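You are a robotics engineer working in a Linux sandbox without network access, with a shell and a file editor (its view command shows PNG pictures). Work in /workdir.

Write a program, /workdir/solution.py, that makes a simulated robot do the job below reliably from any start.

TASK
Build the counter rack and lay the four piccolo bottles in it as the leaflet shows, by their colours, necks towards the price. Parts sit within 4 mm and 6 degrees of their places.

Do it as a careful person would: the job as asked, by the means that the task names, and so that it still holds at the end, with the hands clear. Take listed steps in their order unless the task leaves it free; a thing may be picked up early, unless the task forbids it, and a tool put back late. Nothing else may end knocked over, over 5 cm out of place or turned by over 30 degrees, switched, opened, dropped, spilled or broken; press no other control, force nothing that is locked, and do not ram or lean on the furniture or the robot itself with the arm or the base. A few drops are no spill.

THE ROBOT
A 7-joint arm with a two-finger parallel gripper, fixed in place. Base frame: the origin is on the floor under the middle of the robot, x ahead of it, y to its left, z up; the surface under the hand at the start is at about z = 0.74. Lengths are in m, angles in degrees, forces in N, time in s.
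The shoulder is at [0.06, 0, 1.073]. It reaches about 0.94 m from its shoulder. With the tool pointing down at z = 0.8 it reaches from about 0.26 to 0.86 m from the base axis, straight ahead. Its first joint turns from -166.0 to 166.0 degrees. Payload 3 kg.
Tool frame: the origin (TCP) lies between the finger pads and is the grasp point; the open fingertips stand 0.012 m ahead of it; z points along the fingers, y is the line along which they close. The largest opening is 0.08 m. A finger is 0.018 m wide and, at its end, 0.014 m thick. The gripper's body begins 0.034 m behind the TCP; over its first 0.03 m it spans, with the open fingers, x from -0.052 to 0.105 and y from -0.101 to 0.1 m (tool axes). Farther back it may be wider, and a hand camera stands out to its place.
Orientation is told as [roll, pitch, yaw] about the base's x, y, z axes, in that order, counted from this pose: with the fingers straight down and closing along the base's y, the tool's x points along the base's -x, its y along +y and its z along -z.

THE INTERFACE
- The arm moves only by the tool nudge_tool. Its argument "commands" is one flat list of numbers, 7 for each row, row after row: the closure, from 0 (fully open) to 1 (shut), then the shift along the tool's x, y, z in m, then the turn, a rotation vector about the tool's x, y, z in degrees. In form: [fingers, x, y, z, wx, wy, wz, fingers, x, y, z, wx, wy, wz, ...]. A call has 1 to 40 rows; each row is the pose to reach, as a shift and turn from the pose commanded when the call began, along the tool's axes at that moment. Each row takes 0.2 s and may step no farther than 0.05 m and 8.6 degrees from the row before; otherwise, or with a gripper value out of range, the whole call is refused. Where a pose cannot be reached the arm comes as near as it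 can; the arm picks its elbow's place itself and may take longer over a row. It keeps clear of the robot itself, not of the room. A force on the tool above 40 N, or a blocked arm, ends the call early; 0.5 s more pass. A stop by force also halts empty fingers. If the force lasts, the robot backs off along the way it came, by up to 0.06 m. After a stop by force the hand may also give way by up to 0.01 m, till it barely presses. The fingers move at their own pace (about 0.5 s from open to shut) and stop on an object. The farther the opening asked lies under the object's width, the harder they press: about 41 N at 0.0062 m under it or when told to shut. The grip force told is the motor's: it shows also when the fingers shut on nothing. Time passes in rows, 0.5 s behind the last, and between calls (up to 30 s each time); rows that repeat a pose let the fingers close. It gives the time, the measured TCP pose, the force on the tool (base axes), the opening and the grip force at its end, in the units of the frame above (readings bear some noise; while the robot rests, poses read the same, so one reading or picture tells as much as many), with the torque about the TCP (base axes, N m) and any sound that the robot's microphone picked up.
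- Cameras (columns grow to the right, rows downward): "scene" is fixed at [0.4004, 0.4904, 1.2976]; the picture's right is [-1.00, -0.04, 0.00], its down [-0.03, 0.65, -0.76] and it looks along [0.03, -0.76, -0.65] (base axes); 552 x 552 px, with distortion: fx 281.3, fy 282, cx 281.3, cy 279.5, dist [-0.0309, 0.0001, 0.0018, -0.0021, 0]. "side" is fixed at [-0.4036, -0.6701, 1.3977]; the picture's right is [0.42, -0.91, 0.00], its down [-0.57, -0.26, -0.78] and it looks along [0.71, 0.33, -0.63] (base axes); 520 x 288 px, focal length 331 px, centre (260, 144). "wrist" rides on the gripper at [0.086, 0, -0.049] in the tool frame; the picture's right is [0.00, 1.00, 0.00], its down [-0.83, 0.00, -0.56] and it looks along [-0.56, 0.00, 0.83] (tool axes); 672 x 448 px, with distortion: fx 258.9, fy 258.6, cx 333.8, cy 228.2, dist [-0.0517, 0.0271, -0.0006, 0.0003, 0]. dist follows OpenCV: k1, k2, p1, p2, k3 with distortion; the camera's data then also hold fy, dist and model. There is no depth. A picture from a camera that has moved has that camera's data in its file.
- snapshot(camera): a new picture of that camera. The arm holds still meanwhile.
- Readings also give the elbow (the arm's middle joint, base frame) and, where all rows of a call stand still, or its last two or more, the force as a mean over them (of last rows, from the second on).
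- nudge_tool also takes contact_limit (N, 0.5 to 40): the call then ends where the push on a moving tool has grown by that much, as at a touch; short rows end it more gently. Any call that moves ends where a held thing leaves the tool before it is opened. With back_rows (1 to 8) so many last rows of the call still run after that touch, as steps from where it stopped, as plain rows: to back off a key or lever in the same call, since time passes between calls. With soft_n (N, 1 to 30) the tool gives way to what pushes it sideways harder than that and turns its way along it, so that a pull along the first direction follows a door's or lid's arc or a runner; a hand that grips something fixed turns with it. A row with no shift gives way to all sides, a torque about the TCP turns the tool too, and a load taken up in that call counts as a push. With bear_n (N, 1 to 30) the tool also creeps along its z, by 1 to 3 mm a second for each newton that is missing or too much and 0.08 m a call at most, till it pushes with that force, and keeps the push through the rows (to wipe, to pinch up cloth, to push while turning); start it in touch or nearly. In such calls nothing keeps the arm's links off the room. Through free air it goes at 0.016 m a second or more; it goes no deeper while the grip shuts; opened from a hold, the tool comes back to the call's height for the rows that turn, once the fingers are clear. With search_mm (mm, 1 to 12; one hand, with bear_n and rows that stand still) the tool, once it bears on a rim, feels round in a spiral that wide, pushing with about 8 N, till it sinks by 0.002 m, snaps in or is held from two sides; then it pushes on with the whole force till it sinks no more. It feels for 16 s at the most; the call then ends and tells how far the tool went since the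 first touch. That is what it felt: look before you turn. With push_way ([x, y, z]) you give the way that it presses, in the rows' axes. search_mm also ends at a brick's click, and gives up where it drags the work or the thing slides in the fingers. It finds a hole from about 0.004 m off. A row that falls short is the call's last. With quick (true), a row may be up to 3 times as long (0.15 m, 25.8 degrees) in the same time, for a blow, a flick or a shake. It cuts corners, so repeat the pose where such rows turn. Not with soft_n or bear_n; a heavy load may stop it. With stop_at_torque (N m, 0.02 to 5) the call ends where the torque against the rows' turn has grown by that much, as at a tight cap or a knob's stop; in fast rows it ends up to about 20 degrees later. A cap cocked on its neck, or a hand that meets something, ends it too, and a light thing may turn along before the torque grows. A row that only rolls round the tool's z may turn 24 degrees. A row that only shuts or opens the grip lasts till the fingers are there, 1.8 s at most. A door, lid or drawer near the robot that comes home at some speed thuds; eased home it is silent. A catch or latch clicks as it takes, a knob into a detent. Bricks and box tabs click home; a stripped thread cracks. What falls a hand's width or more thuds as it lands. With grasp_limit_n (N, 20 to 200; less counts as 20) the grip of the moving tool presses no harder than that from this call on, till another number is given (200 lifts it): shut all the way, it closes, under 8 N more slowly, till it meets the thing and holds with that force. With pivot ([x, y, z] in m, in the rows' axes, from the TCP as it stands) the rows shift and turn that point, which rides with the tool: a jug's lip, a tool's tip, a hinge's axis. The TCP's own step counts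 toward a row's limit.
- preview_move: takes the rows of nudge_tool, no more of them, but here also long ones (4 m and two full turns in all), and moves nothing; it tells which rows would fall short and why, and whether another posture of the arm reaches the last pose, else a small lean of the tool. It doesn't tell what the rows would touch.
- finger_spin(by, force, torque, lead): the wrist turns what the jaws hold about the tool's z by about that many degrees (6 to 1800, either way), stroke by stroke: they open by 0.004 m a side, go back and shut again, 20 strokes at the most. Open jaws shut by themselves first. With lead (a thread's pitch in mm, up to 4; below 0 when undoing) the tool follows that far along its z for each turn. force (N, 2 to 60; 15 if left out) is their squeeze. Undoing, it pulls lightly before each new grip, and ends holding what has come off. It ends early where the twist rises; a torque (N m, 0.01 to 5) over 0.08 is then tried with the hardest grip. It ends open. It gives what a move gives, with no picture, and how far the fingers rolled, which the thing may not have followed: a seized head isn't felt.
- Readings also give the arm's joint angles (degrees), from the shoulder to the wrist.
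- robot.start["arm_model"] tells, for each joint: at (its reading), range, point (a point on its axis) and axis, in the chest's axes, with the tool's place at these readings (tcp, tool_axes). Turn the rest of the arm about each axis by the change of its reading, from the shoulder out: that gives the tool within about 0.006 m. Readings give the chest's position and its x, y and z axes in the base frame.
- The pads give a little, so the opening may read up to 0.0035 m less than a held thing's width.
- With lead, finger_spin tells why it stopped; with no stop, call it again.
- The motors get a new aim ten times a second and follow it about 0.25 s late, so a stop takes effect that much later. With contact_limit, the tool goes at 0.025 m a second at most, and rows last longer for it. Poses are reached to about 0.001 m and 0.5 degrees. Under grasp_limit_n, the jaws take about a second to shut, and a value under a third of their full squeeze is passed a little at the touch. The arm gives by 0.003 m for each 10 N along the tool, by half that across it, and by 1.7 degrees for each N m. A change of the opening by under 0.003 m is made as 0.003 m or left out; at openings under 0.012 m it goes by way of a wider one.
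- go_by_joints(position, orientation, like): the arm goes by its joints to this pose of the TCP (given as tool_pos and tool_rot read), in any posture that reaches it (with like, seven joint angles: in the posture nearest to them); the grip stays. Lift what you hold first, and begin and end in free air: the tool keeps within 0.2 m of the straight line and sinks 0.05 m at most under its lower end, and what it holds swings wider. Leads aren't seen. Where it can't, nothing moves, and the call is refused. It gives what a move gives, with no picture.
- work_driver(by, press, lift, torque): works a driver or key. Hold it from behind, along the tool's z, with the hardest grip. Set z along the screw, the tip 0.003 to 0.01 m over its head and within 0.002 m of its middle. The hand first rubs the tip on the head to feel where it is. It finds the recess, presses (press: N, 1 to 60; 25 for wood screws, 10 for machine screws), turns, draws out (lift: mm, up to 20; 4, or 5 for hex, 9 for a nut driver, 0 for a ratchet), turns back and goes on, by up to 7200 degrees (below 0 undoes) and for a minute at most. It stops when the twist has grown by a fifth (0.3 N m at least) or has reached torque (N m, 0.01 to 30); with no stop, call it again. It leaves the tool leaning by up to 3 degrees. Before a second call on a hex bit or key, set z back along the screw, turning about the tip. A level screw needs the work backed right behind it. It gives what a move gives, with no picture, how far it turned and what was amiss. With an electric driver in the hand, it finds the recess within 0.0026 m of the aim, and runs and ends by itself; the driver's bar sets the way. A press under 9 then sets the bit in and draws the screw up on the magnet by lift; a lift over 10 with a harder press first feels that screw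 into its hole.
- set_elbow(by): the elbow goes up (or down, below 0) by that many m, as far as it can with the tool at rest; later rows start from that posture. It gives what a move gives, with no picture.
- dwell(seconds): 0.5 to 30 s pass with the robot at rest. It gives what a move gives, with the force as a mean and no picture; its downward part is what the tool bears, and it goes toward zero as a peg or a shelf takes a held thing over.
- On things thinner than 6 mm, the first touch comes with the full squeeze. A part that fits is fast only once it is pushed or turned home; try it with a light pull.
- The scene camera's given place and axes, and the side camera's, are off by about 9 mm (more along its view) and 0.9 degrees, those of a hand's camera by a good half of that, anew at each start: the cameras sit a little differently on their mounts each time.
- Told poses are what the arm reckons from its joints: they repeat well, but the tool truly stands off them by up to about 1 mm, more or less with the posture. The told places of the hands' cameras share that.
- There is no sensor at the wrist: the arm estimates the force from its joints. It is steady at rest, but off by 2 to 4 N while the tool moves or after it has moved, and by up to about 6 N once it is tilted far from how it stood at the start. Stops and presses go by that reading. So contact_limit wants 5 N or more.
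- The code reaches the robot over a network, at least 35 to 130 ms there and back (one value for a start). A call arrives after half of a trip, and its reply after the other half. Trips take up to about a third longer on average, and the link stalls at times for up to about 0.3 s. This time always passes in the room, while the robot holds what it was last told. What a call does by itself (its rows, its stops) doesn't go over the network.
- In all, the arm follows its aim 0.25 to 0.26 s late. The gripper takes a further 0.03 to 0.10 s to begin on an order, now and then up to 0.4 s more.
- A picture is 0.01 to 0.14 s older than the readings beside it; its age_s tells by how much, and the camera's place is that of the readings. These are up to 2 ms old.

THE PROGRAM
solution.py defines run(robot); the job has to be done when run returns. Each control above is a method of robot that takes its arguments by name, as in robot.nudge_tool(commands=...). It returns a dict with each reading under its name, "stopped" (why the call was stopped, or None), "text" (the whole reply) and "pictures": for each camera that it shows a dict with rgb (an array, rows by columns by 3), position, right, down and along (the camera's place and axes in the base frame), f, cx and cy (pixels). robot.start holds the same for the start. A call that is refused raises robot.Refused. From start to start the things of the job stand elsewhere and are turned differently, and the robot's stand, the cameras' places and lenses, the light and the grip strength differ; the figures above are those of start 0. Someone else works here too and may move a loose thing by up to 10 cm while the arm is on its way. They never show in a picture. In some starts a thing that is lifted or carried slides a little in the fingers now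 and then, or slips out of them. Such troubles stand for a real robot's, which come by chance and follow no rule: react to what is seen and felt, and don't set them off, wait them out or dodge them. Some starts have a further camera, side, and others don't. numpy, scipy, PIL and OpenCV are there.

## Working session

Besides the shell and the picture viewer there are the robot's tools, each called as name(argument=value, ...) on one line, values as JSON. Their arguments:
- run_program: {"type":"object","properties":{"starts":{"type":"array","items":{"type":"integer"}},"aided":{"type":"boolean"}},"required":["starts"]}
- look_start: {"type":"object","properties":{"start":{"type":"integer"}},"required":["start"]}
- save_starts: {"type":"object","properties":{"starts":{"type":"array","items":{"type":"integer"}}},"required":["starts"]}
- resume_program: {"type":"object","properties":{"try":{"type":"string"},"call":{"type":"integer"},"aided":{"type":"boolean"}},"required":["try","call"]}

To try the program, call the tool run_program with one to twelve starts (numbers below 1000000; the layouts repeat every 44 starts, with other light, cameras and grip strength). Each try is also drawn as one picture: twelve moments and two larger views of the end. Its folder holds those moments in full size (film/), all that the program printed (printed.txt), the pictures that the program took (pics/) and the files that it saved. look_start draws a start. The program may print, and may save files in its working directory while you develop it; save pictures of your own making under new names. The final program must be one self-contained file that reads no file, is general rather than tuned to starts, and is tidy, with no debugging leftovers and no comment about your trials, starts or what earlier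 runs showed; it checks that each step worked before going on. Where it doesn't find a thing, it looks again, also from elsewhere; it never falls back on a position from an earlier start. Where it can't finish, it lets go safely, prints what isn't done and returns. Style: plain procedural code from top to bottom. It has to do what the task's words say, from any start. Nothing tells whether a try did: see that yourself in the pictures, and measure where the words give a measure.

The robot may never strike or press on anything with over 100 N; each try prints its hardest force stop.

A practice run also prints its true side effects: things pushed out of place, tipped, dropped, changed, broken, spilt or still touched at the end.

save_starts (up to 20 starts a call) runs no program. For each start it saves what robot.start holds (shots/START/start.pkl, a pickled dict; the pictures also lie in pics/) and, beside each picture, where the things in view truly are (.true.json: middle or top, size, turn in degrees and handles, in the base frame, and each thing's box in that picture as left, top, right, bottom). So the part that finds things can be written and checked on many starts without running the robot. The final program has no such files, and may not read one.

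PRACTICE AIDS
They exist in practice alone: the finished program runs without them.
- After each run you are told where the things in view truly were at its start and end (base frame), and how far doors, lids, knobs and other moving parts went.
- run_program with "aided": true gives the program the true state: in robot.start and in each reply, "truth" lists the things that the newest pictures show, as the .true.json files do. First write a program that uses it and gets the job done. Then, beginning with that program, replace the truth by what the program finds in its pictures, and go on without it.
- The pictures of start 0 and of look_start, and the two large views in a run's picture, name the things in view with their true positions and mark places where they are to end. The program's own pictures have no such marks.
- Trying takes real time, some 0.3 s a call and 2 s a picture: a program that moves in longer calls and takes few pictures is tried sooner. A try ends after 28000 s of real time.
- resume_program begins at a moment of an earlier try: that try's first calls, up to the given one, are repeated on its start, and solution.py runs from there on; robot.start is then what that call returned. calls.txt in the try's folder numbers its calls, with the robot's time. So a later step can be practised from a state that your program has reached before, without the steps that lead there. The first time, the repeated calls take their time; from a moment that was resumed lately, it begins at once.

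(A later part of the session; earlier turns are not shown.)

```bash
cd /workdir && cat src/d_world.py
```

```text
# ---------------------------------------------------------------- where things are

# The leaflet's steps in their order, in the plinth's frame: its price is on the side towards -y.
STEPS = [
    ("green bottle", make_pose((-0.04, 0.004, 0.056), roll=90)),
    ("pink bottle", make_pose((0.04, 0.004, 0.056), roll=90)),
    *[("post", make_pose((x, y, 0.067))) for y in (0.057, -0.057) for x in (-0.1, 0.1)],
    ("low rail", make_pose((0, 0.057, 0.096))),
    ("tall rail", make_pose((0, -0.057, 0.096))),
    ("pink bottle", make_pose((-0.04, 0.004, 0.136), roll=90)),
    ("green bottle", make_pose((0.04, 0.004, 0.136), roll=90)),
]
# For each step, the later steps whose parts lie on top of its part.
COVERED_BY = [(6, 7), (6, 7), (6,), (6,), (7,), (7,), (8, 9), (8, 9), (), ()]

# How a part may lie, as (height over the table, roll, turn after which it looks the same); first as it is laid out.
RESTS = {
    "bottle": [(0.031, 90, 360), (0.06, 90, 360), (0.14, 90, 360)],
    "post": [(0.06, 0, 5), (0.016, 90, 180), (0.04, 90, 180), (0.085, 90, 180)],
    "rail": [(0.006, 0, 180), (0.018, 92, 360), (0.037, 180, 180), (0.096, 0, 180)],
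}
# The share of a part's outline that a picture bears out when it is in plain view.
CLEAR_MATCH = {"bottle": 0.46, "post": 0.57, "rail": 0.59, "rack": 0.55}
# How far a pose may be off before a fit, along and about x, y and z.
ROUGH = (0.006, 0.006, 0.006, 3, 3, 3)
FINE = (0.003, 0.003, 0.002, 1, 1, 2)


def family(kind):
    return kind.split()[-1]


def merit(found):
    """Above 0 where a fit is borne out as well as that of a part in plain view."""
    return found.support - CLEAR_MATCH[family(found.kind)]


def misfit(kind, pose, other):
    """The distance and the angle between two poses of a part, leaving out turns that do not change it."""
    angles = [angle_between(pose[:3, 2], other[:3, 2])]
    if kind == "post":
        angles = [min(angles[0], 180 - angles[0])]
    if family(kind) == "rail":
        angles.append(90 - abs(90 - angle_between(pose[:3, 0], other[:3, 0])))
    return np.linalg.norm(pose[:3, 3] - other[:3, 3]), max(angles)


def agrees(kind, pose, other, distance, angle):
    return np.all(np.less(misfit(kind, pose, other), (distance, angle)))


def rack_parts():
    """The parts that belong to the rack by now, its two fixed rails included."""
    fixed = [("low rail", make_pose((0, 0.057, 0.016))), ("tall rail", make_pose((0, -0.057, 0.016)))]
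    return [SimpleNamespace(kind=kind, pose=state.rack.pose @ pose) for kind, pose in fixed + list(state.placed.values())]


def update_rack_model():
    MODELS["rack"] = model(*PLINTH, *[moved(MODELS[kind].solid, pose) for kind, pose in state.placed.values()])


def screens_for(part=None):
    """The faces of everything known that may hide a part."""
    held = [SimpleNamespace(kind=state.held.kind, pose=state.hand @ state.held.pose)] if state.held else []
    return faces_of([thing for thing in [state.rack] + state.loose + held if thing and thing is not part])


def look_down_on(point, distance=0.42):
    """A picture from above; the hand stays within easy reach for it."""
    bearing = heading(point)
    target = level(bearing) * np.clip(np.hypot(*point[:2]), 0.4, 0.66) + UP * TABLE
    travel(viewpoint(target, distance, bearing, 20))
    return look()


def in_plain_view(view, part):
    """Whether most of a part lies inside the picture and is not hidden by the rack."""
    points = points_of([part])[::8]
    if in_picture(view, project(view, points)).mean() < 0.8:
        return False
    return part.kind == "rack" or hidden(camera(view)[:3, 3], points, *faces_of([state.rack])).mean() < 0.4


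def colours_of(view, part):
    """How much of each colour the picture shows at a part's probe points."""
    return read_maps(view, apply(part.pose, MODELS[part.kind].probes)).mean(1)


def shows_colour(view, part):
    return not MODELS[part.kind].colour or colours_of(view, part)[MODELS[part.kind].colour] > 0.55


def shows_other_colour(view, part):
    if family(part.kind) != "bottle":
        return False
    colours = colours_of(view, part)
    return colours[[GREEN, PINK]].max() > colours[MODELS[part.kind].colour] + 0.15


def sightings(view, kind, rest, count):
    """Fits of a part at its likeliest places in a picture."""
    height, roll, turn = rest
    found = []
    poses = (pose for _, pose in candidates(view, kind, make_pose(UP * (TABLE + height), roll), range(0, turn, 5)))
    for pose in islice((pose for pose in poses if in_plain_view(view, SimpleNamespace(kind=kind, pose=pose))), count):
        seen = fit([view], kind, pose, ROUGH)
        if seen.extent > 28 and in_plain_view(view, seen) and shows_colour(view, seen):
            found.append(seen)
    return found


def darkest_poses(place, views):
    """Poses of a post near a place, however it leans, in which it would cover dark pixels in all the pictures."""
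    ends = np.array([[place, place]])
    for spread in 0.022, 0.009, 0.005, 0.003:
        ends = np.resize(ends, (len(SCATTER), 2, 3)) + spread * SCATTER.reshape(-1, 2, 3)
        middles, axes = ends.mean(1), unit(ends[:, 1] - ends[:, 0])
        probes = middles[:, None] + axes[:, None] * np.linspace(-0.04, 0.04, 11)[:, None]
        darkness = np.min([read_maps(view, probes)[DARK] for view in views], 0).mean(1)
        ends = probes[np.argsort(-darkness)[:20]][:, [0, -1]]
    return [make_pose((a + b) / 2, 0, angle_between(UP, b - a), heading(b - a)) for a, b in ends[::4]]


def triangulate(found, view, views):
    """Fits a sighting to all pictures that show it, trying other depths and slopes; gives it if they bear it out."""
    eye, length = view.told[:3, 3], found.pose[:3, 0 if family(found.kind) == "rail" else 2]
    others = [other for other in views if np.linalg.norm(other.told[:3, 3] - eye) > 0.07 and in_plain_view(other, found)]
    others.sort(key=lambda other: abs(np.linalg.norm(other.told[:3, 3] - eye) - 0.25))
    if merit(found) < -0.2 or not others:
        return []
    sight, starts = unit(found.pose[:3, 3] - eye), []
    for depth, slope in product((0, -0.012, 0.012, -0.025, 0.025), (0, -10, 10, -20, 20)):
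        turn = found.pose[:3, :3].T @ unit(np.cross(sight, length)) * slope
        starts.append(stepped(shifted(found.pose, sight * depth), np.r_[0, 0, 0, turn]))
    if found.kind == "post":
        starts = starts[:15] + darkest_poses(found.pose[:3, 3], [view] + others[:3])
    found = best_fit([view, others[0]], found.kind, starts, ROUGH)
    found = best_fit([view] + others[:2], found.kind, [found.pose], ROUGH)
    found.stray = True
    return [found] if merit(found) > -0.105 and points_of([found])[:, 2].min() > TABLE - 0.006 else []


def find_rack(spots):
    """Looks for the rack over one spot after another, and tells whether it was found."""
    for spot in spots:
        view = look_down_on(spot)
        seen = sightings(view, "rack", (0, 0, 360), 4)
        seen += [fit([view], "rack", found.pose @ make_pose(yaw=180), ROUGH) for found in seen]
        if seen and max(map(merit, seen)) > -0.05:
            state.rack = max(seen, key=merit)
            return True
    return False


def fit_plinth(view, pose):
    """Fits the plinth in a picture of a camera that may still be a centimetre or two off its told place."""
    found = best_fit([view], "rack", [pose], FINE)
    starts = [shifted(pose, (x, y, 0)) for x, y in product((0, -0.014, 0.014), repeat=2)]
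    return found if merit(found) > 0.05 else max(found, best_fit([view], "rack", starts, ROUGH), key=merit)


def calibrate_on_rack():
    """Looks at the plinth from several sides to learn its place, which way it faces, and how the camera is mounted."""
    middle, views = state.rack.pose[:3, 3] + 0.03 * UP, []
    for aside, turn, pitch in (0.12, 0, 18), (-0.12, 0, 12), (0, -70, 5), (0, 110, 20):
        travel(viewpoint(middle + aside * level(azimuth(middle) + 90), 0.27, azimuth(middle) + turn, pitch))
        views.append(look())
    ways = [[fit_plinth(view, state.rack.pose @ make_pose(yaw=turn)) for view in views] for turn in (0, 180)]
    fits = max(ways, key=lambda way: sum(map(merit, way)))
    for _ in range(3):
        good = [(view, found) for view, found in zip(views, fits) if merit(found) > -0.1]
        if len(good) < 2:
            return False
        state.rack.pose = calibrate(*zip(*good))
        fits = [fit_plinth(view, state.rack.pose) for view in views]
    return len(good) == len(views) and np.mean(list(map(merit, fits))) > 0


def locate_rack(view):
    """The rack's pose as a close picture shows it, or None if it does not stand where it did."""
    found = best_fit([view], "rack", [state.rack.pose], (0.003, 0.003, 0.001, 0.3, 0.3, 1), screens_for(state.rack))
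    if found.extent < 60:
        return state.rack.pose
    if merit(found) < -0.2:
        return None
    state.rack.pose = make_pose([*found.pose[:2, 3], TABLE], yaw=heading(found.pose[:, 0]))
    return found.pose


def find_rack_again():
    return find_rack([apply(make_pose(yaw=turn), state.rack.pose[:3, 3]) for turn in (0, 15, -15)])


def locate(view, part):
    """Fits a known part in a close picture; a bottle is also tried shifted, as its label can pass for its end."""
    shifts = (0, -0.018, 0.018) if family(part.kind) == "bottle" else (0,)
    starts = [part.pose @ make_pose(UP * shift) for shift in shifts]
    return best_fit([view], part.kind, starts, (0.005, 0.005, 0.003, 1.5, 1.5, 3), screens_for(part))


def forget(part):
    state.loose = [other for other in state.loose if other is not part]


def overlaps(a, b, share=0.5):
    gaps = np.linalg.norm(points_of([a])[::16, None] - points_of([b])[::16], axis=2)
    return np.mean(gaps.min(1) < 0.008) > share


def clashes(a, b):
    """Whether two parts cannot both lie where they were seen."""
    if family(a.kind) == family(b.kind) == "bottle":
        cores = [apply(part.pose, np.linspace(-0.08, 0, 9)[:, None] * UP) for part in (a, b)]
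        return np.linalg.norm(cores[0][:, None] - cores[1], axis=2).min() < 0.035
    return overlaps(a, b)


def belief(found):
    doubts = sum(agrees(found.kind, found.pose, other.pose, 0.012, 8) for other in state.refuted)
    return merit(found) + 0.06 * (found.stray - doubts)


def settle(seen):
    """Takes the best sightings that leave each other room as the loose parts; returns the kinds still in doubt."""
    state.loose, missing = [], [kind for number, (kind, _) in enumerate(STEPS) if number not in state.placed]
    for found in sorted(seen, key=belief, reverse=True):
        if found.kind not in missing or belief(found) <= -0.1:
            continue
        if not any(clashes(found, other) for other in state.loose + rack_parts()):
            state.loose.append(found)
            missing.remove(found.kind)
    return set(missing + [found.kind for found in state.loose if belief(found) < 0])


def survey(first=None, aside=0):
    """Looks over the table, round a given point first, till every part that is still to be fitted has been found.

    Parts are first sought as they are laid out, then, from three pictures on, as strays that lie in any other way.
    """
    bearing = heading(state.rack.pose[:3, 3]) + aside
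    spots = [] if first is None else [apply(make_pose(yaw=turn), first) for turn in (0, 14, -14)]
    spots += [reach * level(bearing + turn) for reach, turn in
              ((0.6, 28), (0.6, -28), (0.6, 0), (0.7, -20), (0.7, 20), (0.5, 50), (0.4, 0), (0.5, -50))]
    views, seen, known, searched = [], [], list(state.loose), set()
    for spot in spots:
        views.append(look_down_on(spot))
        for part in [part for part in known if in_plain_view(views[-1], part)]:
            known = [other for other in known if other is not part]
            seen.append(best_fit(views[-1:], part.kind, [part.pose], FINE))
            seen[-1].stray = part.stray
        for stage, number in np.ndindex(5 if len(views) > 2 else 1, len(views)):
            for kind in settle(seen + known):
                if stage <= len(RESTS[family(kind)]) and (stage, number, kind) not in searched:
                    searched.add((stage, number, kind))
                    rest = RESTS[family(kind)][max(stage - 1, 0)]
                    for found in sightings(views[number], kind, rest, 9 if kind == "post" else 6):
                        if stage == 0:
                            seen.append(found)
                        elif not any(overlaps(found, other) for other in state.loose if belief(other) > 0):
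                            seen += triangulate(found, views[number], views)
        if not settle(seen + known) or len(views) > 4 and len(state.loose) + len(state.placed) == len(STEPS):
            return


def note_board():
    """Works out from the parts, as they are laid out, where the posts' holders stand and the board stretches beside them."""
    row = np.array([[*part.pose[:2, 3], TABLE] for part in state.loose if part.kind == "post"])
    rails = [part for part in state.loose if family(part.kind) == "rail"]
    state.holders = np.concatenate([state.holders] + [HOLDER + place for place in row])
    if len(row) == 4 and rails:
        board = make_pose(row.mean(0), yaw=heading(np.linalg.svd(row - row.mean(0))[2][0]))
        side = np.sign(apply(np.linalg.inv(board), points_of(rails))[:, 1].mean())
        state.lanes = [board @ make_pose((0, side * aside, 0.009)) for aside in np.linspace(0.05, 0.23, 13)]


def check_place(number, views):
    """Notes whether the part of a step sits in its place; one that lies beside its place is noted as loose."""
    kind, slot = STEPS[number]
    state.placed.pop(number, None)
    update_rack_model()
    state.loose = [part for part in state.loose if not agrees(kind, part.pose, state.rack.pose @ slot, 0.012, 10)]
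    beside = []
    for view in views:
        found = locate(view, SimpleNamespace(kind=kind, pose=state.rack.pose @ slot))
        if merit(found) < -0.15 or found.extent < 25 or shows_other_colour(view, found):
            continue
        state.loose.append(found)
        rack = locate_rack(view)
        forget(found)
        if rack is not None and agrees(kind, found.pose, rack @ slot, 0.003, 4):
            state.placed[number] = kind, np.linalg.inv(rack) @ found.pose
            update_rack_model()
            return True
        beside = [found]
    state.loose += beside
    return False


def next_steps():
    """The places that may be filled now: the first open one, or any open socket, the farthest first."""
    numbers = [number for number in range(len(STEPS)) if number not in state.placed]
    if not numbers or STEPS[numbers[0]][0] != "post":
        return numbers[:1]
    return sorted((number for number in numbers if STEPS[number][0] == "post"),
                  key=lambda number: -np.hypot(*(state.rack.pose @ STEPS[number][1])[:2, 3]))


def inspect_rack():
    """Looks at the rack from two sides and checks every part on it that the hand could still take off."""
    for _ in range(2):
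        middle, views = state.rack.pose[:3, 3] + 0.08 * UP, []
        for aside in 0.07, -0.07:
            travel(viewpoint(middle + aside * level(azimuth(middle) + 90), 0.24, azimuth(middle), 12))
            views.append(look())
        if any(locate_rack(view) is not None for view in views):
            uncovered = [number for number in state.placed if not set(COVERED_BY[number]) & set(state.placed)]
            for number in uncovered + next_steps():
                check_place(number, views)
            return True
        if not find_rack_again():
            break
    return False
```

```bash
cd /workdir && cat src/e_plan.py
```

```text
# ---------------------------------------------------------------- choosing a grasp

WIDTH = {"bottle": 0.052, "post": 0.02, "rail": 0.018}
# How much wider than the part the fingers open: as a rule, and where room is short.
SLACK = {"bottle": (0.009, 0.005), "post": (0.016, 0.008), "rail": (0.018, 0.009)}


def squared(part):
    """A part's pose; a round one is turned about its axis till its x is level."""
    if family(part.kind) == "rail":
        return part.pose
    axis, pose = part.pose[:3, 2], part.pose.copy()
    across = unit(np.cross(UP if abs(axis[2]) < 0.98 else level(azimuth(pose[:3, 3])), axis))
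    pose[:3, :2] = np.c_[across, np.cross(axis, across)]
    return pose


def grip_on_round(along, spin, side, lean):
    """The hand across a round part: how far along its axis and round it, which way round, and leaning how much."""
    return make_pose(UP * along, yaw=spin) @ make_pose(roll=90) @ make_pose(yaw=side) @ make_pose(pitch=lean)


def grips(part):
    """The ways to hold a part for seating it, as (cost, pose of the hand in the part's frame, width between the pads)."""
    width = WIDTH[family(part.kind)]
    if family(part.kind) == "rail":
        height = 0.017 if part.kind == "low rail" else 0.023
        return [(abs(along) * 40, tool_pose((along, 0, height), side, lean), width)
                for along, side, lean in product((0, -0.01, 0.01, -0.066, 0.066), (0, 180), (0, -15, 15))]
    if part.kind == "post":
        leans = (-90, -80, -70, -55, -45, -40, -32, -24, 24, 32, 40, 45, 55, 70, 80, 90)
        heights = (0.017, 0.009, 0.025, 0.03) if part.stray else (0.017,)
        return [(abs(height - 0.017) * 200, grip_on_round(-height * np.sign(lean * side), spin, side, lean), width)
                for height, spin, side, lean in product(heights, range(0, 360, 15), (-90, 90), leans)]
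    ways = product((-0.02, -0.035, -0.008, -0.05), range(-24, 25, 8), (-90, 90), (0, -8, 8), (0, 0.006))
    return [(abs(along + 0.02) * 100 + shallow * 600, backed(grip_on_round(along, spin, side, lean), shallow), width)
            for along, spin, side, lean, shallow in ways]


def pinches():
    """Grips that need little room beside a lying post: across one end, or down on both pins and shut on its shoulders."""
    across = [(1, grip_on_round(along, spin, side, 0), 0.02 if abs(along) < 0.03 else 0.01)
              for along, spin, side in product((-0.041, -0.024, 0.024, 0.041), (0, -15, 15), (-90, 90))]
    return across + [(abs(aside) * 200, grip_on_round(0, spin, side, 0) @ make_pose((aside, 0, -0.0145)), 0.06)
                     for aside, spin, side in product((0, -0.004, 0.004), range(-48, 49, 12), (0, 180))]


def likenesses(kind):
    """The turns that leave a part as it is, as (cost, turn); a bottle's label is best kept up."""
    if family(kind) == "rail":
        return [(0, make_pose(yaw=turn)) for turn in (0, 180)]
    if kind == "post":
        return [(0, make_pose(roll=flip, yaw=spin)) for flip in (0, 180) for spin in range(0, 360, 15)]
    return [(abs(spin) / 4, make_pose(yaw=spin)) for spin in range(-24, 25, 8)]


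def effort(hand, opening, points, floor, brush=0.001):
    """How awkward a pose of the hand is; infinite where it is out of reach or more than brushes the points."""
    place, lean = hand[:3, 3], angle_between(hand[:3, 2], -UP)
    outwards = -hand[:3, 2] @ level(azimuth(place))
    if lean > 70 or outwards > 0.45 or stretch(hand) > 0.713 or apply(hand, hand_corners(opening))[:, 2].min() < floor:
        return np.inf
    room = clearance(hand, opening, points)
    twist = wrap(tool_angles(hand)[2] - azimuth(place) - 47) + 47
    cost = lean / 10 + abs(twist - 10) / 90 + max(abs(twist - 47) - 155, 0) / 10
    cost += max(stretch(hand) - 0.695, 0) * 150 + max(0.22 - stretch(backed(hand, 0.075)), 0) * 300
    return cost + max(0.008 - room, 0) * 400 + max(-room, 0) * 3000 if room > -brush else np.inf


def cheapest_first(options):
    return sorted((option for option in options if option.cost < np.inf), key=lambda option: option.cost)


def points_near(place, but=None):
    points = np.r_[points_of([thing for thing in [state.rack] + state.loose if thing is not but]), state.holders]
    return points[np.linalg.norm(points - place, axis=1) < 0.22][::3]


def seatings(number, in_hand, points=None):
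    """The ways to seat a held part, cheapest first, as (cost, the part's pose in the plinth's frame)."""
    kind, slot = STEPS[number]
    points = points_near((state.rack.pose @ slot)[:3, 3]) if points is None else points
    opening, options = WIDTH[family(kind)] + SLACK[family(kind)][0], []
    for cost, turn in likenesses(kind):
        hand = state.rack.pose @ slot @ turn @ np.linalg.inv(in_hand)
        options.append((cost + effort(hand, opening, points, TABLE + 0.03), slot @ turn))
    return sorted((option for option in options if option[0] < np.inf), key=lambda option: option[0])


def overhang(hand, part):
    """How far the hand reaches beyond a stray part behind the rack, where the leaflet may stand, leaning back."""
    frame = make_pose(state.rack.pose[:3, 3], yaw=heading(state.rack.pose[:3, 3]))
    out, aside, up = apply(np.linalg.inv(frame) @ hand, hand_corners(0.03)).T
    free = max(apply(np.linalg.inv(frame), part.pose[:3, 3])[0] + 0.015, 0.15)
    return np.max((out - 0.36 * up - free) * (abs(aside) < 0.35), initial=0) * part.stray


def grasps(part, ways, brush):
    """Those of the grips that can take a part where it lies, cheapest first.

    Every grasp that failed there makes the next one ask for more room and prefer another way.
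    """
    pose, points = squared(part), points_near(part.pose[:3, 3], part)
    floor = min(points_of([part])[:, 2].min(), TABLE + 0.016) + 0.002
    failed = [hand for hand in state.failed if np.linalg.norm(hand[:3, 3] - pose[:3, 3]) < 0.045]
    options = []
    for cost, grip, width in ways:
        hand = pose @ grip
        rise = max(floor + 0.0005 - apply(hand, hand_corners(0.03))[:, 2].min(), 0)
        if hand[2, 2] < -0.5 and rise < 0.008:
            hand = shifted(hand, UP * rise)
            cost += 300 * overhang(hand, part) + sum(1 + 3 * np.allclose(hand, other, atol=0.02) for other in failed)
            for rank, slack in enumerate(SLACK[family(part.kind)]):
                total = cost + rank + effort(hand, width + slack, points, floor, brush - 0.0015 * len(failed))
                options.append(SimpleNamespace(cost=total, part=part, in_hand=np.linalg.inv(hand) @ pose,
                                               width=width, opening=width + slack))
    return cheapest_first(options)


def urgency(part):
    """Strays come first, above all those by the rack, which every further part would hem in."""
    return part.stray * (40 if np.linalg.norm(part.pose[:3, 3] - state.rack.pose[:3, 3]) < 0.22 else 5)


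def plans(parts, numbers, brush):
    """The ways to bring one of the parts to one of the places, cheapest first."""
    found = []
    for rank, number in enumerate(numbers):
        seated = SimpleNamespace(kind=STEPS[number][0], pose=state.rack.pose @ STEPS[number][1])
        for part in parts:
            if any(overlaps(seated, other, 0.02) for other in state.loose if other is not part):
                continue
            points, known = points_near(seated.pose[:3, 3], part), {}
            carrying = 2 * rank - urgency(part) + 10 * np.linalg.norm(part.pose[:3, 3] - seated.pose[:3, 3])
            for plan in grasps(part, grips(part), brush)[:160]:
                key = tuple(np.round(plan.in_hand[:3, 2:], 2).flat)
                if key not in known:
                    known[key] = seatings(number, plan.in_hand, points)
                if known[key]:
                    plan.cost += carrying + known[key][0][0]
                    plan.number = number
                    found.append(plan)
    return cheapest_first(found)


def parkings(post, brush):
    """The ways to lay a fallen post in a notch of a loose rail, where it cannot roll and has room, cheapest first."""
    rails = [part for part in state.loose if family(part.kind) == "rail" and part.pose[2, 2] > 0.98]
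    ways, options = grasps(post, pinches(), brush)[:30], []
    for rail, along in product(rails if ways else [], (-0.04, 0.04)):
        notch = make_pose((along, 0, 0.022 if rail.kind == "low rail" else 0.036))
        seats = [notch @ make_pose(roll=90, yaw=turn) @ make_pose(yaw=spin)
                 for turn, spin in product((0, 180), (0, -12, 12, -25, 25))]
        parked = SimpleNamespace(kind="post", pose=rail.pose @ seats[0], stray=True)
        if agrees("post", post.pose, parked.pose, 0.01, 15):
            return []
        onward, points = grasps(parked, grips(parked), 0.001), points_near(parked.pose[:3, 3], post)
        for way, seat in product(ways if onward else [], seats):
            hand = rail.pose @ seat @ np.linalg.inv(way.in_hand)
            cost = way.cost + effort(hand, way.opening, points, TABLE + 0.01) + onward[0].cost + 19 - urgency(post)
            options.append(SimpleNamespace(**{**vars(way), "cost": cost}, number=None, rail=rail, seat=seat))
    return cheapest_first(options)


def drags(bottle):
    """The ways to draw a hemmed-in bottle by its neck to where there is more room, best first."""
    pose, points, own = squared(bottle), points_near(bottle.pose[:3, 3], bottle), points_of([bottle])[::8]
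    others, floor, options = KDTree(np.r_[points, [UP * 2]]), own[:, 2].min() + 0.002, []
    body, from_rack = MODELS[bottle.kind].points[::8, 2] < 0, pose[:3, 3] - state.rack.pose[:3, 3]
    for aside, ahead in product((0, -0.03, 0.03, -0.055, 0.055), (0, 0.04, 0.09, 0.13, -0.04)):
        shift = (pose[:3, 0] * aside + pose[:3, 2] * ahead) * [1, 1, 0]
        gaps = np.array([others.query(own + shift * share + 0.006 * UP)[0] for share in np.linspace(0, 1, 7)])
        gain = min(gaps[-1, body].min(), 0.025) - gaps[0, body].min()
        outwards = np.linalg.norm(from_rack + shift) - np.linalg.norm(from_rack)
        if gain < 0.004 or gaps.min() < min(gaps[0].min() - 0.001, 0.004):
            continue
        for along, spin, side in product((0.052, 0.066), (0, -16, 16), (-90, 90)):
            hand = pose @ grip_on_round(along, spin, side, 0)
            cost = effort(hand, 0.035, points, floor) + effort(shifted(hand, shift), 0.035, points, floor)
            cost += 20 * np.linalg.norm(shift) + 40 * max(outwards, 0) - 500 * gain
            options.append(SimpleNamespace(cost=cost, part=bottle, shift=shift, in_hand=np.linalg.inv(hand) @ pose))
    return cheapest_first(options)


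def tipped(pose, pivot, way, angle):
    """A pose tipped about a point, towards a level direction."""
    return shifted(stepped(np.eye(4), np.r_[0, 0, 0, np.cross(UP, way) * angle]) @ shifted(pose, -pivot), pivot)


def tippings(rail, pose):
    """The ways to pinch a rail that lies in a pose slantwise, draw it back and tip it towards its base, cheapest first."""
    own, points = apply(pose, MODELS[rail.kind].points), points_near(pose[:3, 3], rail)
    section, floor = own[abs(MODELS[rail.kind].points[:, 0]) < 0.012], own[:, 2].min()
    across, others, options = unit(np.cross(UP, pose[:3, 0])), KDTree(np.r_[points, [UP * 2]]), []
    for way, side, slant, turn, back in product((across, -across), (-90, 90), (20, 12), (60, 54, 48, 42), (0, 0.02, 0.04)):
        if way @ pose[:3, 2] > 0.3 or back and others.query(own - way * back)[0].min() < 0.008:
            continue
        width = np.ptp(section @ way)
        pivot = (pose[:3, 3] + way * np.max((section - pose[:3, 3]) @ way)) * [1, 1, 0] + UP * floor
        tip = pivot - way * width + UP * (section[:, 2].max() - floor - 0.0155)
        hand = tipped(tool_pose(tip + 0.53 * width * way + 0.012 * UP, heading(way) + side), tip, way, -slant)
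        end = tipped(hand, pivot, way, turn)
        shift = UP * np.clip(floor + 0.001 - apply(end, hand_corners(width))[:, 2].min(), 0, 0.008) - way * back
        cost = sum(effort(stage, width + 0.005, points, floor - 0.002) for stage in (hand, shifted(end, shift)))
        cost += 100 * back - turn - slant / 4 + 200 * max(0.27 - stretch(shifted(end, shift + 0.1 * UP)), 0)
        options.append(SimpleNamespace(cost=cost, part=rail, way=way, turn=turn, shift=shift, width=width,
                                       pivot=apply(np.linalg.inv(hand), pivot), in_hand=np.linalg.inv(hand) @ pose))
    return cheapest_first(options)


def carryings(rail, ways, pose):
    """The ways to carry a rail to a pose on the board, if that is free."""
    points = points_near(pose[:3, 3], rail)
    if KDTree(apply(pose, MODELS[rail.kind].points)).query(points)[0].min(initial=1.0) < 0.012:
        return []
    costs = [way.cost + effort(pose @ np.linalg.inv(way.in_hand), way.opening, points, TABLE) for way in ways]
    return cheapest_first(SimpleNamespace(**{**vars(way), "cost": cost}, home=pose) for way, cost in zip(ways, costs))


def removals(rail):
    """The ways to carry a fallen rail to a lane of the board where it can be tipped, cheapest first."""
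    half, hump = (0.013, 0.07) if rail.kind == "low rail" else (0.019, 0.058)
    roll = 90 * round(np.degrees(np.arctan2(rail.pose[2, 1], rail.pose[2, 2])) / 90)
    width, height = (2 * half, 0.013) if abs(roll) == 90 else (WIDTH["rail"], half)
    holds = [(abs(along) * 40, make_pose((along, 0, half), 180 - roll) @ make_pose(pitch=lean, yaw=side), width)
             for along, side, lean in product((0, -hump, hump), (0, 180), (0, -15, 15))]
    ways = grasps(rail, holds, 0.001)[:12]
    options = []
    for lane, turn in product(state.lanes[:-4], (0, 180)):
        pose = lane @ make_pose(UP * height, roll, yaw=turn) @ make_pose(-UP * half)
        for plan, onward in product(carryings(rail, ways, pose)[:1], tippings(rail, pose)[:1]):
            plan.cost += onward.cost
            options.append(plan)
    return cheapest_first(options)


def clearings(rail, lanes):
    """The ways to set an upright rail out of the way in one of the lanes, if it is not there yet, cheapest first."""
    if any(agrees(rail.kind, rail.pose, lane, 0.015, 10) for lane in lanes):
        return []
    ways = grasps(rail, grips(rail), 0.001)
    return cheapest_first(plan for lane, turn in product(lanes, (0, 180))
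                          for plan in carryings(rail, ways, lane @ make_pose(yaw=turn)))
```

```bash
cd /workdir && cat src/f_work.py
```

```text
# ---------------------------------------------------------------- taking and seating parts

def holding():
    if state.held and state.reading["grip_width"] < 0.005:
        state.held = None
    return state.held is not None


def measure_hold(view):
    """Updates where the held part sits in the hand, and tells whether the picture bears that out."""
    kind, pose = state.held.kind, view.hand @ state.held.pose
    doubt = (0.003, 0.0015, 0.003, 0.7, 2.5, 0.7)
    sagged = [shifted(pose, -UP * sag) for sag in np.arange(0, 0.035 if kind == "post" else 0.01, 0.006)]
    found = best_fit([view], kind, sagged, doubt, axes=view.hand)
    if merit(found) < -0.2:
        swung = [stepped(view.hand, (along, 0, sag, 0, turn, 0)) @ state.held.pose
                 for along in (0, -0.012, 0.012) for sag in (0, 0.012) for turn in (0, -10, 10, -20, 20, -32, 32)]
        found = max(found, best_fit([view], kind, swung, doubt, axes=view.hand), key=merit)
    if merit(found) > -0.28:
        state.held.pose = np.linalg.inv(view.hand) @ found.pose
    return merit(found) > -0.28


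def approach(plan):
    """Brings the hand before a part, following it by eye; returns the grasp, or None if the part is not there."""
    part = plan.part
    for _ in range(4):
        before = backed(squared(part) @ np.linalg.inv(plan.in_hand), 0.075)
        if is_at(before, 0.03, 15):
            arrived = move(before, contact_limit=14)
        else:
            arrived = travel(before, lowest=1.05, contact_limit=14) if state.setbacks or merit(part) < 0 else travel(before)
        if not arrived:
            state.failed.append(backed(before, -0.075))
            return None
        view = look()
        found = locate(view, part)
        twin = {"low rail": "tall rail", "tall rail": "low rail"}.get(part.kind)
        mistaken = twin and fit([view], twin, found.pose, FINE, screens_for(part)).support > found.support
        if mistaken or shows_other_colour(view, found) or merit(found) < -0.12 - 0.1 * part.stray:
            state.refuted.append(part)
            forget(part)
            return None
        settled = agrees(part.kind, part.pose, found.pose, 0.008, 4)
        if merit(found) > -0.12:
            part.pose = found.pose
        if settled:
            return squared(part) @ np.linalg.inv(plan.in_hand)
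    return None


def pick(plan):
    """Takes a part and lifts it clear; tells whether it is in the hand."""
    part, grasp = plan.part, approach(plan)
    if grasp is None:
        return False
    set_fingers(plan.opening)
    if move(backed(grasp, 0.04), exact=True, contact_limit=14) or not state.reading["stopped"]:
        move(grasp, stride=0.005, contact_limit=12)
    there = is_at(grasp, 0.009, 2.5)
    if there:
        found = best_fit([look()], part.kind, [part.pose], FINE, screens_for(part))
        there = (part.stray or merit(found) > -0.28) and agrees(part.kind, part.pose, found.pose, 0.006, 6)
    if not there or abs(set_fingers(0) - plan.width) > 0.004:
        state.failed.append(grasp)
        let_go(plan.opening)
        return False
    forget(part)
    state.held = SimpleNamespace(kind=part.kind, pose=np.linalg.inv(state.hand) @ squared(part), home=squared(part),
                                 release=plan.width + SLACK[family(part.kind)][0])
    move(shifted(state.hand, UP * 0.035), stride=0.01)
    if holding():
        measure_hold(look())
    return holding()


def let_go(opening):
    set_fingers(opening)
    state.held = None
    move(backed(state.hand, 0.075), stride=0.02)
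    set_fingers(OPEN)


def line_up(number):
    """Brings the held part just over its place; returns the pose of the hand that will seat it, or None."""
    kind, slot = STEPS[number]
    underside = apply(state.rack.pose @ slot, MODELS[kind].points)[:, 2].min()
    high = max(points_of([state.rack])[:, 2].max() - underside, 0.03) + 0.015
    rack, options, gap = state.rack.pose, seatings(number, state.held.pose), high
    for _ in range(10):
        if not options:
            return None
        above = shifted(rack @ options[0][1] @ np.linalg.inv(state.held.pose), UP * gap)
        arrived = travel(above) if gap == high else move(above, exact=True, stride=0.02)
        if not holding():
            return None
        if not arrived:
            options = options[1:] + options[:1]
            continue
        view = look()
        measure_hold(view)
        rack = locate_rack(view)
        if rack is None:
            if not find_rack_again() or not holding():
                return None
            rack, options, gap = state.rack.pose, seatings(number, state.held.pose), high
            continue
        seat = rack @ options[0][1] @ np.linalg.inv(state.held.pose)
        if gap < high and is_at(shifted(seat, UP * gap), 0.003, 1.5):
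            move(shifted(seat, UP * 0.017), exact=True)
            return seat
        gap = 0.022 if is_at(shifted(seat, UP * gap), 0.012, 6) else gap
    return None


def lower_into(seat):
    """Lowers the held part; if it catches, pushes lightly, then feels for the holes.  Tells whether it went down."""
    move(shifted(seat, -UP * 0.002), stride=0.003, contact_limit=10)
    for search in {}, {"search_mm": 3}:
        if holding() and state.hand[2, 3] - seat[2, 3] > 0.004 and family(state.held.kind) != "bottle":
            way = [float(value) for value in -state.hand[2, :3]]
            note(state.robot.nudge_tool(commands=rows_for([state.hand] * 10), bear_n=12, push_way=way, **search))
    return state.hand[2, 3] - seat[2, 3] < 0.004


def put_back():
    """Sets the held part down at its home, as a rule where it was taken from, or else on the spot."""
    home, opening = state.held.home @ np.linalg.inv(state.held.pose), state.held.release
    if travel(shifted(home, UP * 0.03), exact=True) and holding():
        lower_into(home)
    let_go(opening)


def park(plan):
    """Lays the held post in a notch of a loose rail, if that is still where it was."""
    if travel(shifted(plan.rail.pose @ plan.seat @ np.linalg.inv(state.held.pose), UP * 0.04)) and holding():
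        found = locate(look(), plan.rail)
        if merit(found) > -0.15:
            plan.rail.pose = found.pose
            state.held.home = plan.part.pose = found.pose @ plan.seat
    if holding():
        put_back()
        state.loose.append(plan.part)


def place(number):
    """Seats the held part, and tells whether it then sits as it should."""
    for _ in range(4):
        seat = line_up(number)
        if seat is None:
            break
        if lower_into(seat) and holding():
            let_go(state.held.release)
            return check_place(number, [look()])
        if not holding():
            break
        move(shifted(state.hand, UP * 0.03), stride=0.01)
    if holding():
        put_back()
    return False


# ---------------------------------------------------------------- parts that cannot be taken as they lie

def draw_clear(bottles):
    """Draws one of the bottles by its neck away from what it lies against; tells whether there was a way to try."""
    plan = min((option for bottle in bottles for option in drags(bottle)), key=lambda option: option.cost, default=None)
    grasp = approach(plan) if plan else None
    if grasp is None:
        return plan is not None
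    set_fingers(0.035)
    if move(grasp, stride=0.005, contact_limit=12) and abs(set_fingers(0) - 0.026) < 0.004:
        raised = shifted(state.hand, 0.008 * UP)
        move(raised, stride=0.004)
        move(shifted(raised, plan.shift), stride=0.005, contact_limit=12)
        plan.part.pose = shifted(plan.part.pose, state.hand[:3, 3] - raised[:3, 3])
        move(shifted(state.hand, -0.008 * UP), stride=0.002, contact_limit=8)
    let_go(0.035)
    return True


def roll_over(rail):
    """Tips a fallen rail about its edge, and tells whether there was a way to try.

    When it is half way over, the grip eases and the rear finger carries it on to its next side.
    """
    plan = next(iter(tippings(rail, rail.pose)), None)
    grasp = approach(plan) if plan else None
    if grasp is None:
        return plan is not None
    set_fingers(plan.width + 0.014)
    move(backed(grasp, 0.03), exact=True, contact_limit=14)
    move(grasp, stride=0.004, contact_limit=10)
    if is_at(grasp, 0.004, 2) and abs(set_fingers(0) - plan.width) < 0.007:
        arc = [shifted(tipped(state.hand, apply(state.hand, plan.pivot), plan.way, plan.turn * share),
                       0.001 * UP + plan.shift * share) for share in np.linspace(0, 1, 12)]
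        caught = note(state.robot.nudge_tool(commands=rows_for(arc), contact_limit=15))["stopped"]
        state.opening = state.reading["grip_width"] + 0.006
        push = [shifted(state.hand, (plan.way + 0.2 * UP) * distance) for distance in np.linspace(0.003, 0.024, 8)]
        note(state.robot.nudge_tool(commands=rows_for([state.hand] * 3 if caught else push), contact_limit=15))
    else:
        set_fingers(plan.width + 0.014)
    move(shifted(state.hand, UP * 0.06), stride=0.01)
    forget(rail)
    return True


def carry(options):
    """Takes a part to another spot in the first of the given ways, and tells whether there was one."""
    for plan in options[:1]:
        if pick(plan):
            state.held.home = plan.part.pose = plan.home
            put_back()
            state.loose.append(plan.part)
    return bool(options)


def right_rail(rail):
    """Tips a fallen rail, or first carries it to where that goes better; tells whether there was a way to try."""
    in_lane = any(np.linalg.norm(rail.pose[:2, 3] - lane[:2, 3]) < 0.025 and abs(rail.pose[:3, 0] @ lane[:3, 0]) > 0.98
                  for lane in state.lanes)
    here = min((plan.cost for plan in tippings(rail, rail.pose) if in_lane), default=np.inf)
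    return carry([plan for plan in removals(rail) if plan.cost < here - 2]) or roll_over(rail)


def rearrange(parts):
    """Tries to make room for parts that cannot be taken or seated, or to right one; tells whether there was a way to try."""
    rails = [part for part in state.loose if family(part.kind) == "rail"]
    fallen = [rail for rail in rails if rail.pose[2, 2] < 0.8]
    upright = [rail for rail in rails if rail.pose[2, 2] >= 0.8 and (fallen or rail.stray)]
    return (draw_clear([part for part in parts if family(part.kind) == "bottle"])
            or any(carry(clearings(rail, state.lanes[-1:] if fallen else state.lanes)) for rail in upright)
            or any(map(right_rail, fallen)))


# ---------------------------------------------------------------- the job

def find_everything():
    """Finds the plinth and the loose parts, and tells whether the work can begin."""
    bearings = sorted((45, 0, -45), key=lambda bearing: abs(bearing - azimuth(state.hand[:3, 3])))
    sweeps = [(0.55, bearings), (0.42, bearings), (0.5, (-22, 22, 70, -70)), (0.66, bearings), (0.47, bearings)]
    if not any(find_rack([reach * level(bearing) for bearing in sweep]) and calibrate_on_rack() for reach, sweep in sweeps):
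        return False
    survey()
    note_board()
    return True


def best_plan(parts, numbers, brush):
    options = plans(parts, numbers, brush)
    options += [option for part in parts if part.kind == "post" for option in parkings(part, brush)]
    return min(options, key=lambda option: option.cost, default=None)


def build():
    """Works through the steps; after a setback it takes stock again and goes on from what it sees."""
    while state.setbacks < 40 and (next_steps() or inspect_rack() and next_steps()):
        numbers = next_steps()
        parts = [part for part in state.loose if part.kind == STEPS[numbers[0]][0]]
        plan = best_plan(parts, numbers, 0.001)
        if not plan and not rearrange(parts):
            plan = best_plan(parts, numbers, 0.005)
        if plan and pick(plan):
            if plan.number is None:
                park(plan)
            elif place(plan.number):
                continue
        state.setbacks += 1 if plan else 4
        spot = state.hand[:3, 3]
        rise_to(0.95)
        set_fingers(OPEN)
        if np.linalg.norm((spot - state.rack.pose[:3, 3])[:2]) < 0.22 or not plan:
            inspect_rack()
        if next_steps():
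            survey(spot, aside=(0, 8, -8)[state.setbacks % 3])


def run(robot):
    state.robot = robot
    state.opening = OPEN                # the opening that the fingers are told to keep
    state.mount = np.zeros(6)           # how far the hand camera is off its told place
    state.rack = None                   # the plinth with all that sits on it
    state.placed = {}                   # kind and pose on the plinth, by the number of the step
    state.held = None                   # the part in the hand, with its pose there
    state.loose = []                    # the parts that are still to be fitted
    state.holders = np.zeros((0, 3))    # points on the holders that the posts come in
    state.lanes = []                    # places for a rail on the board that the parts come on
    state.refuted = []                  # sightings that a closer look did not bear out
    state.failed = []                   # grasps that did not work
    state.setbacks = 0
    note(robot.start)
    state.lens = np.linalg.inv(state.hand) @ told_pose(robot.start["pictures"]["wrist"])
    update_rack_model()

    try:
        rise_to(1.08)
        if find_everything():
            build()
        else:
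            print("The plinth was not found.")
    except robot.Refused as refusal:
        print("A move was refused:", refusal)
        if holding():
            put_back()
    rise_to(1.05)
    for number, (kind, _) in enumerate(STEPS):
        if number not in state.placed:
            print(f"Not done: step {number + 1}, a {kind}.")
```

```bash
cd /workdir && grep -vE '^\s+\[[0-9]+\] t ' runs/062_start43/log.txt | cut -c1-170 | grep -nE 'survey|best_plan|pick|place|pink|inspect|check_place' | tail -70
```

```text
319: < best_plan None  
320: > inspect_rack
324:  > check_place 6 [view, view]
327:  < check_place True cpu0.5 
328:  > check_place 7 [view, view]
331:  < check_place True cpu0.5 
332:  > check_place 8 [view, view]
333:   < best_fit pink bottle(454.4 -28.1 878.1 | 89.8 -0.0 178.0) m-0.11/163  
335:   < best_fit pink bottle(456.5 -11.1 875.3 | 89.4 0.0 176.2) m-0.14/183  
337:  < check_place False cpu1.4 
338: < inspect_rack True cpu3.1 
339: > survey [0.42 0.06 0.93]
342:  < best_fit pink bottle(453.2 -13.2 875.1 | 89.5 -0.0 177.5) m-0.18/121  
343: < survey None cpu0.1 
345:      pink bottle(962.9 -158.0 784.2 | 82.5 0.1 -10.9) m-0.04/134s
346: < best_plan None  
347: > draw_clear [pink bottle(962.9 -158.0 784.2 | 82.5 0.1 -10.9) m-0.04/134s]
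349: < best_plan None  
350: > inspect_rack
354:  > check_place 6 [view, view]
357:  < check_place True cpu0.5 
358:  > check_place 7 [view, view]
361:  < check_place True cpu0.5 
362:  > check_place 8 [view, view]
363:   < best_fit pink bottle(453.8 -24.1 877.5 | 90.2 0.0 176.7) m-0.16/162  
364:   < best_fit pink bottle(461.9 -10.9 877.1 | 90.0 -0.0 178.1) m-0.15/183  
366:  < check_place False cpu0.8 
367: < inspect_rack True cpu2.3 
368: > survey [0.46 0.07 1.08]
371:  < best_fit pink bottle(963.0 -157.5 784.2 | 82.5 0.1 -10.9) m-0.33/13  
372:  < best_fit pink bottle(461.3 -8.7 877.4 | 90.0 0.0 177.9) m-0.17/126  
373: < survey None cpu1.4 
375:      pink bottle(346.5 270.9 771.2 | 90.3 0.1 4.5) m+0.09/108
376: < best_plan plan 4.7 #8 o0.061 pink bottle(346.5 270.9 771.2 | 90.3 0.1 4.5) m+0.09/108 inhand(20.0 0.0 0.0 | -90.0 0.0 -90.0)  
377: > pick plan 4.7 #8 o0.061 pink bottle(346.5 270.9 771.2 | 90.3 0.1 4.5) m+0.09/108 inhand(20.0 0.0 0.0 | -90.0 0.0 -90.0)
379:  < best_fit pink bottle(347.5 270.8 774.2 | 89.8 -0.1 4.8) m+0.32/151  
381:  < best_fit pink bottle(347.2 271.2 774.9 | 89.9 0.1 4.9) m+0.20/122  
383:   < best_fit pink bottle(347.4 270.2 809.8 | 89.9 0.0 4.8) m+0.21/122  
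385: < pick True cpu0.3 
386: > place 8
388:    < best_fit pink bottle(457.3 -4.2 921.1 | 89.9 0.2 177.6) m+0.07/123  
392:    < best_fit pink bottle(457.3 -4.0 897.3 | 89.8 -0.3 177.7) m+0.10/122  
400:  > check_place 8 [view]
401:   < best_fit pink bottle(457.8 -3.9 876.2 | 89.5 0.1 177.6) m+0.33/150  
403:  < check_place True cpu0.6 
404: < place True cpu1.6 
405: < best_plan plan 6.3 #9 o0.061 green bottle(570.5 288.7 773.4 | 89.9 0.3 4.5) m+0.13/89 inhand(20.0 0.0 0.0 | -90.0 0.0 -90.0)  
406: > pick plan 6.3 #9 o0.061 green bottle(570.5 288.7 773.4 | 89.9 0.3 4.5) m+0.13/89 inhand(20.0 0.0 0.0 | -90.0 0.0 -90.0)
414: < pick True cpu0.3 
415: > place 9
429:  > check_place 9 [view]
432:  < check_place True cpu0.6 
433: < place True cpu1.7 
434: > inspect_rack
438:  > check_place 8 [view, view]
439:   < best_fit pink bottle(458.3 -4.1 875.5 | 89.7 0.1 177.5) m+0.14/170  
441:  < check_place True cpu0.8 
442:  > check_place 9 [view, view]
445:  < check_place True cpu0.6 
446: < inspect_rack True cpu2.0 
447: placed 0 green bottle (-40.1 2.7 56.9 | 89.3 0.3 -0.1)
448: placed 1 pink bottle (40.1 4.0 56.5 | 89.6 0.1 -0.0)
449: placed 2 post (-99.7 56.6 67.5 | -0.1 0.0 0.2)
450: placed 3 post (100.5 57.2 68.5 | -0.3 0.0 0.2)
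451: placed 4 post (-99.7 -57.1 67.3 | -0.1 -0.1 -0.0)
452: placed 5 post (100.4 -56.4 67.8 | 0.1 -0.1 -0.1)
453: placed 6 low rail (-0.3 57.1 96.5 | 0.3 -0.2 -0.3)
454: placed 7 tall rail (-0.5 -56.8 96.7 | 0.0 0.1 0.1)
455: placed 8 pink bottle (-40.5 3.5 136.6 | 89.8 0.2 -0.0)
456: placed 9 green bottle (39.7 4.8 136.7 | 89.7 -0.1 -0.1)
```

```bash
cd /workdir && tmp/ctx.sh runs/062_start131 'blocked' 25 14 | cut -c1-220
```

```text
 < pick True cpu0.2 
 > place 3
   [197] t 363.1 4  [0.5873, -0.3141, 0.9354] [0.0, 9.8, -15.8] F [-0.1, 1.1, 0.3] w 0.0193  
   [198] t 365.9 11  [0.3127, -0.051, 0.9352] [-0.5, 8.0, -17.2] F [-0.6, 1.9, -0.2] w 0.0193  
   [199] t 366.8 2  [0.3125, -0.0504, 0.9299] [-0.2, 7.6, -17.7] F [1.0, 1.5, -0.4] w 0.0193  
   [200] pic 52
    < best_fit post(315.8 -51.8 909.9 | -0.4 -0.1 -122.7) m-0.05/110  
   < measure_hold True  (-6.2 -0.3 19.4 | -173.1 -2.1 -75.1)
   < best_fit rack(417.7 1.2 738.7 | 0.1 0.0 177.5) m-0.02/753  
   [201] t 369.1 6  [0.3113, -0.0498, 0.8476] [-0.2, 7.0, -17.3] F [0.6, 1.0, 0.2] w 0.0193  
   [202] t 370.1 2  [0.3121, -0.0499, 0.848] [-0.4, 7.3, -17.7] F [-1.2, 1.5, 0.4] w 0.0193  
   [203] t 371.0 2  [0.3121, -0.0499, 0.848] [-0.4, 7.3, -17.7] F [-1.1, 1.4, 0.4] w 0.0193  
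   [204] pic 53
    < best_fit post(315.8 -51.4 827.8 | -0.2 -0.2 -122.7) m-0.09/110  
   < measure_hold True  (-6.5 -0.1 19.5 | -173.3 -2.1 -75.1)
   < best_fit rack(418.3 1.6 738.7 | 0.3 0.1 177.4) m-0.03/746  
   [205] t 372.4 2  [0.3116, -0.0488, 0.8428] [-0.5, 6.6, -17.4] F [0.0, 1.8, -0.1] w 0.0193  
   [206] t 373.3 2  [0.3123, -0.0489, 0.843] [-0.3, 7.3, -17.4] F [-0.2, 2.7, 0.0] w 0.0193  
   [207] t 374.3 2  [0.3118, -0.0488, 0.8429] [-0.4, 6.6, -17.9] F [-1.2, 1.4, -0.5] w 0.0193  
  < line_up (311.9 -48.9 826.0 | -179.5 -6.9 162.4)  
  > lower_into (311.9 -48.9 826.0 | -179.5 -6.9 162.4)
   [208] t 375.3 8 {'contact_limit': 10} [0.3118, -0.0488, 0.843] [-0.4, 6.6, -17.9] F [-1.1, 1.5, -0.6] w 0.0193  
   [209] t 376.2 8 {'contact_limit': 10} [0.3118, -0.0488, 0.8429] [-0.4, 6.6, -17.9] F [-1.4, 1.4, -0.5] w 0.0193  
   [210] t 377.2 8 {'contact_limit': 10} [0.3118, -0.0488, 0.843] [-0.4, 6.6, -17.9] F [-1.3, 1.4, -0.5] w 0.0193  
   [211] t 378.0 10 {'bear_n': 12, 'push_way': [-0.1149371504928666, 0.006934993849562317, 0.9933485578068185]} [0.3118, -0.0488, 0.843] [-0.4, 6.6, -17.9] F [-1.4, 1.4, 
   [212] t 383.9 10 {'bear_n': 12, 'push_way': [-0.1149371504928666, 0.006934993849562317, 0.9933485578068185], 'search_mm': 3} [0.3139, -0.0502, 0.8244] [-0.3, 6.8, -17.
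  < lower_into True cpu0.0 
  [213] t 385.3 3  [0.3139, -0.0502, 0.8245] [-0.4, 6.8, -17.6] F [-1.5, 1.8, -0.7] w 0.0363  
  [214] t 386.8 5  [0.3217, -0.0526, 0.8994] [-0.4, 6.7, -17.6] F [1.1, 1.8, 0.4] w 0.0363  
  [215] t 388.2 3  [0.3218, -0.0525, 0.8994] [-0.4, 6.8, -17.6] F [1.2, 1.8, 0.3] w 0.0798  
  TRUTH rack post [0.315, -0.051, 0.807] -93.0 0 24
  [216] pic 54
  > check_place 3 [view]
   < best_fit post(314.8 -51.0 806.1 | 0.1 -0.0 177.2) m-0.07/104  
   < best_fit rack(417.6 1.0 738.9 | 0.3 0.2 177.4) m-0.03/767  
  < check_place True cpu0.3 
 < place True cpu1.1 
 < best_plan plan -0.7 #6 o0.036 low rail(476.4 -269.1 744.8 | -3.5 0.3 102.2) m-0.00/341s inhand(0.0 -0.0 17.0 | 180.0 0.0 -0.0)  
 > pick plan -0.7 #6 o0.036 low rail(476.4 -269.1 744.8 | -3.5 0.3 102.2) m-0.00/341s inhand(0.0 -0.0 17.0 | 180.0 0.0 -0.0)
  [217] t 390.7 7  [0.3223, -0.0527, 1.0994] [-0.4, 6.7, -17.6] F [-0.4, 0.7, -0.7] w 0.0798  
```

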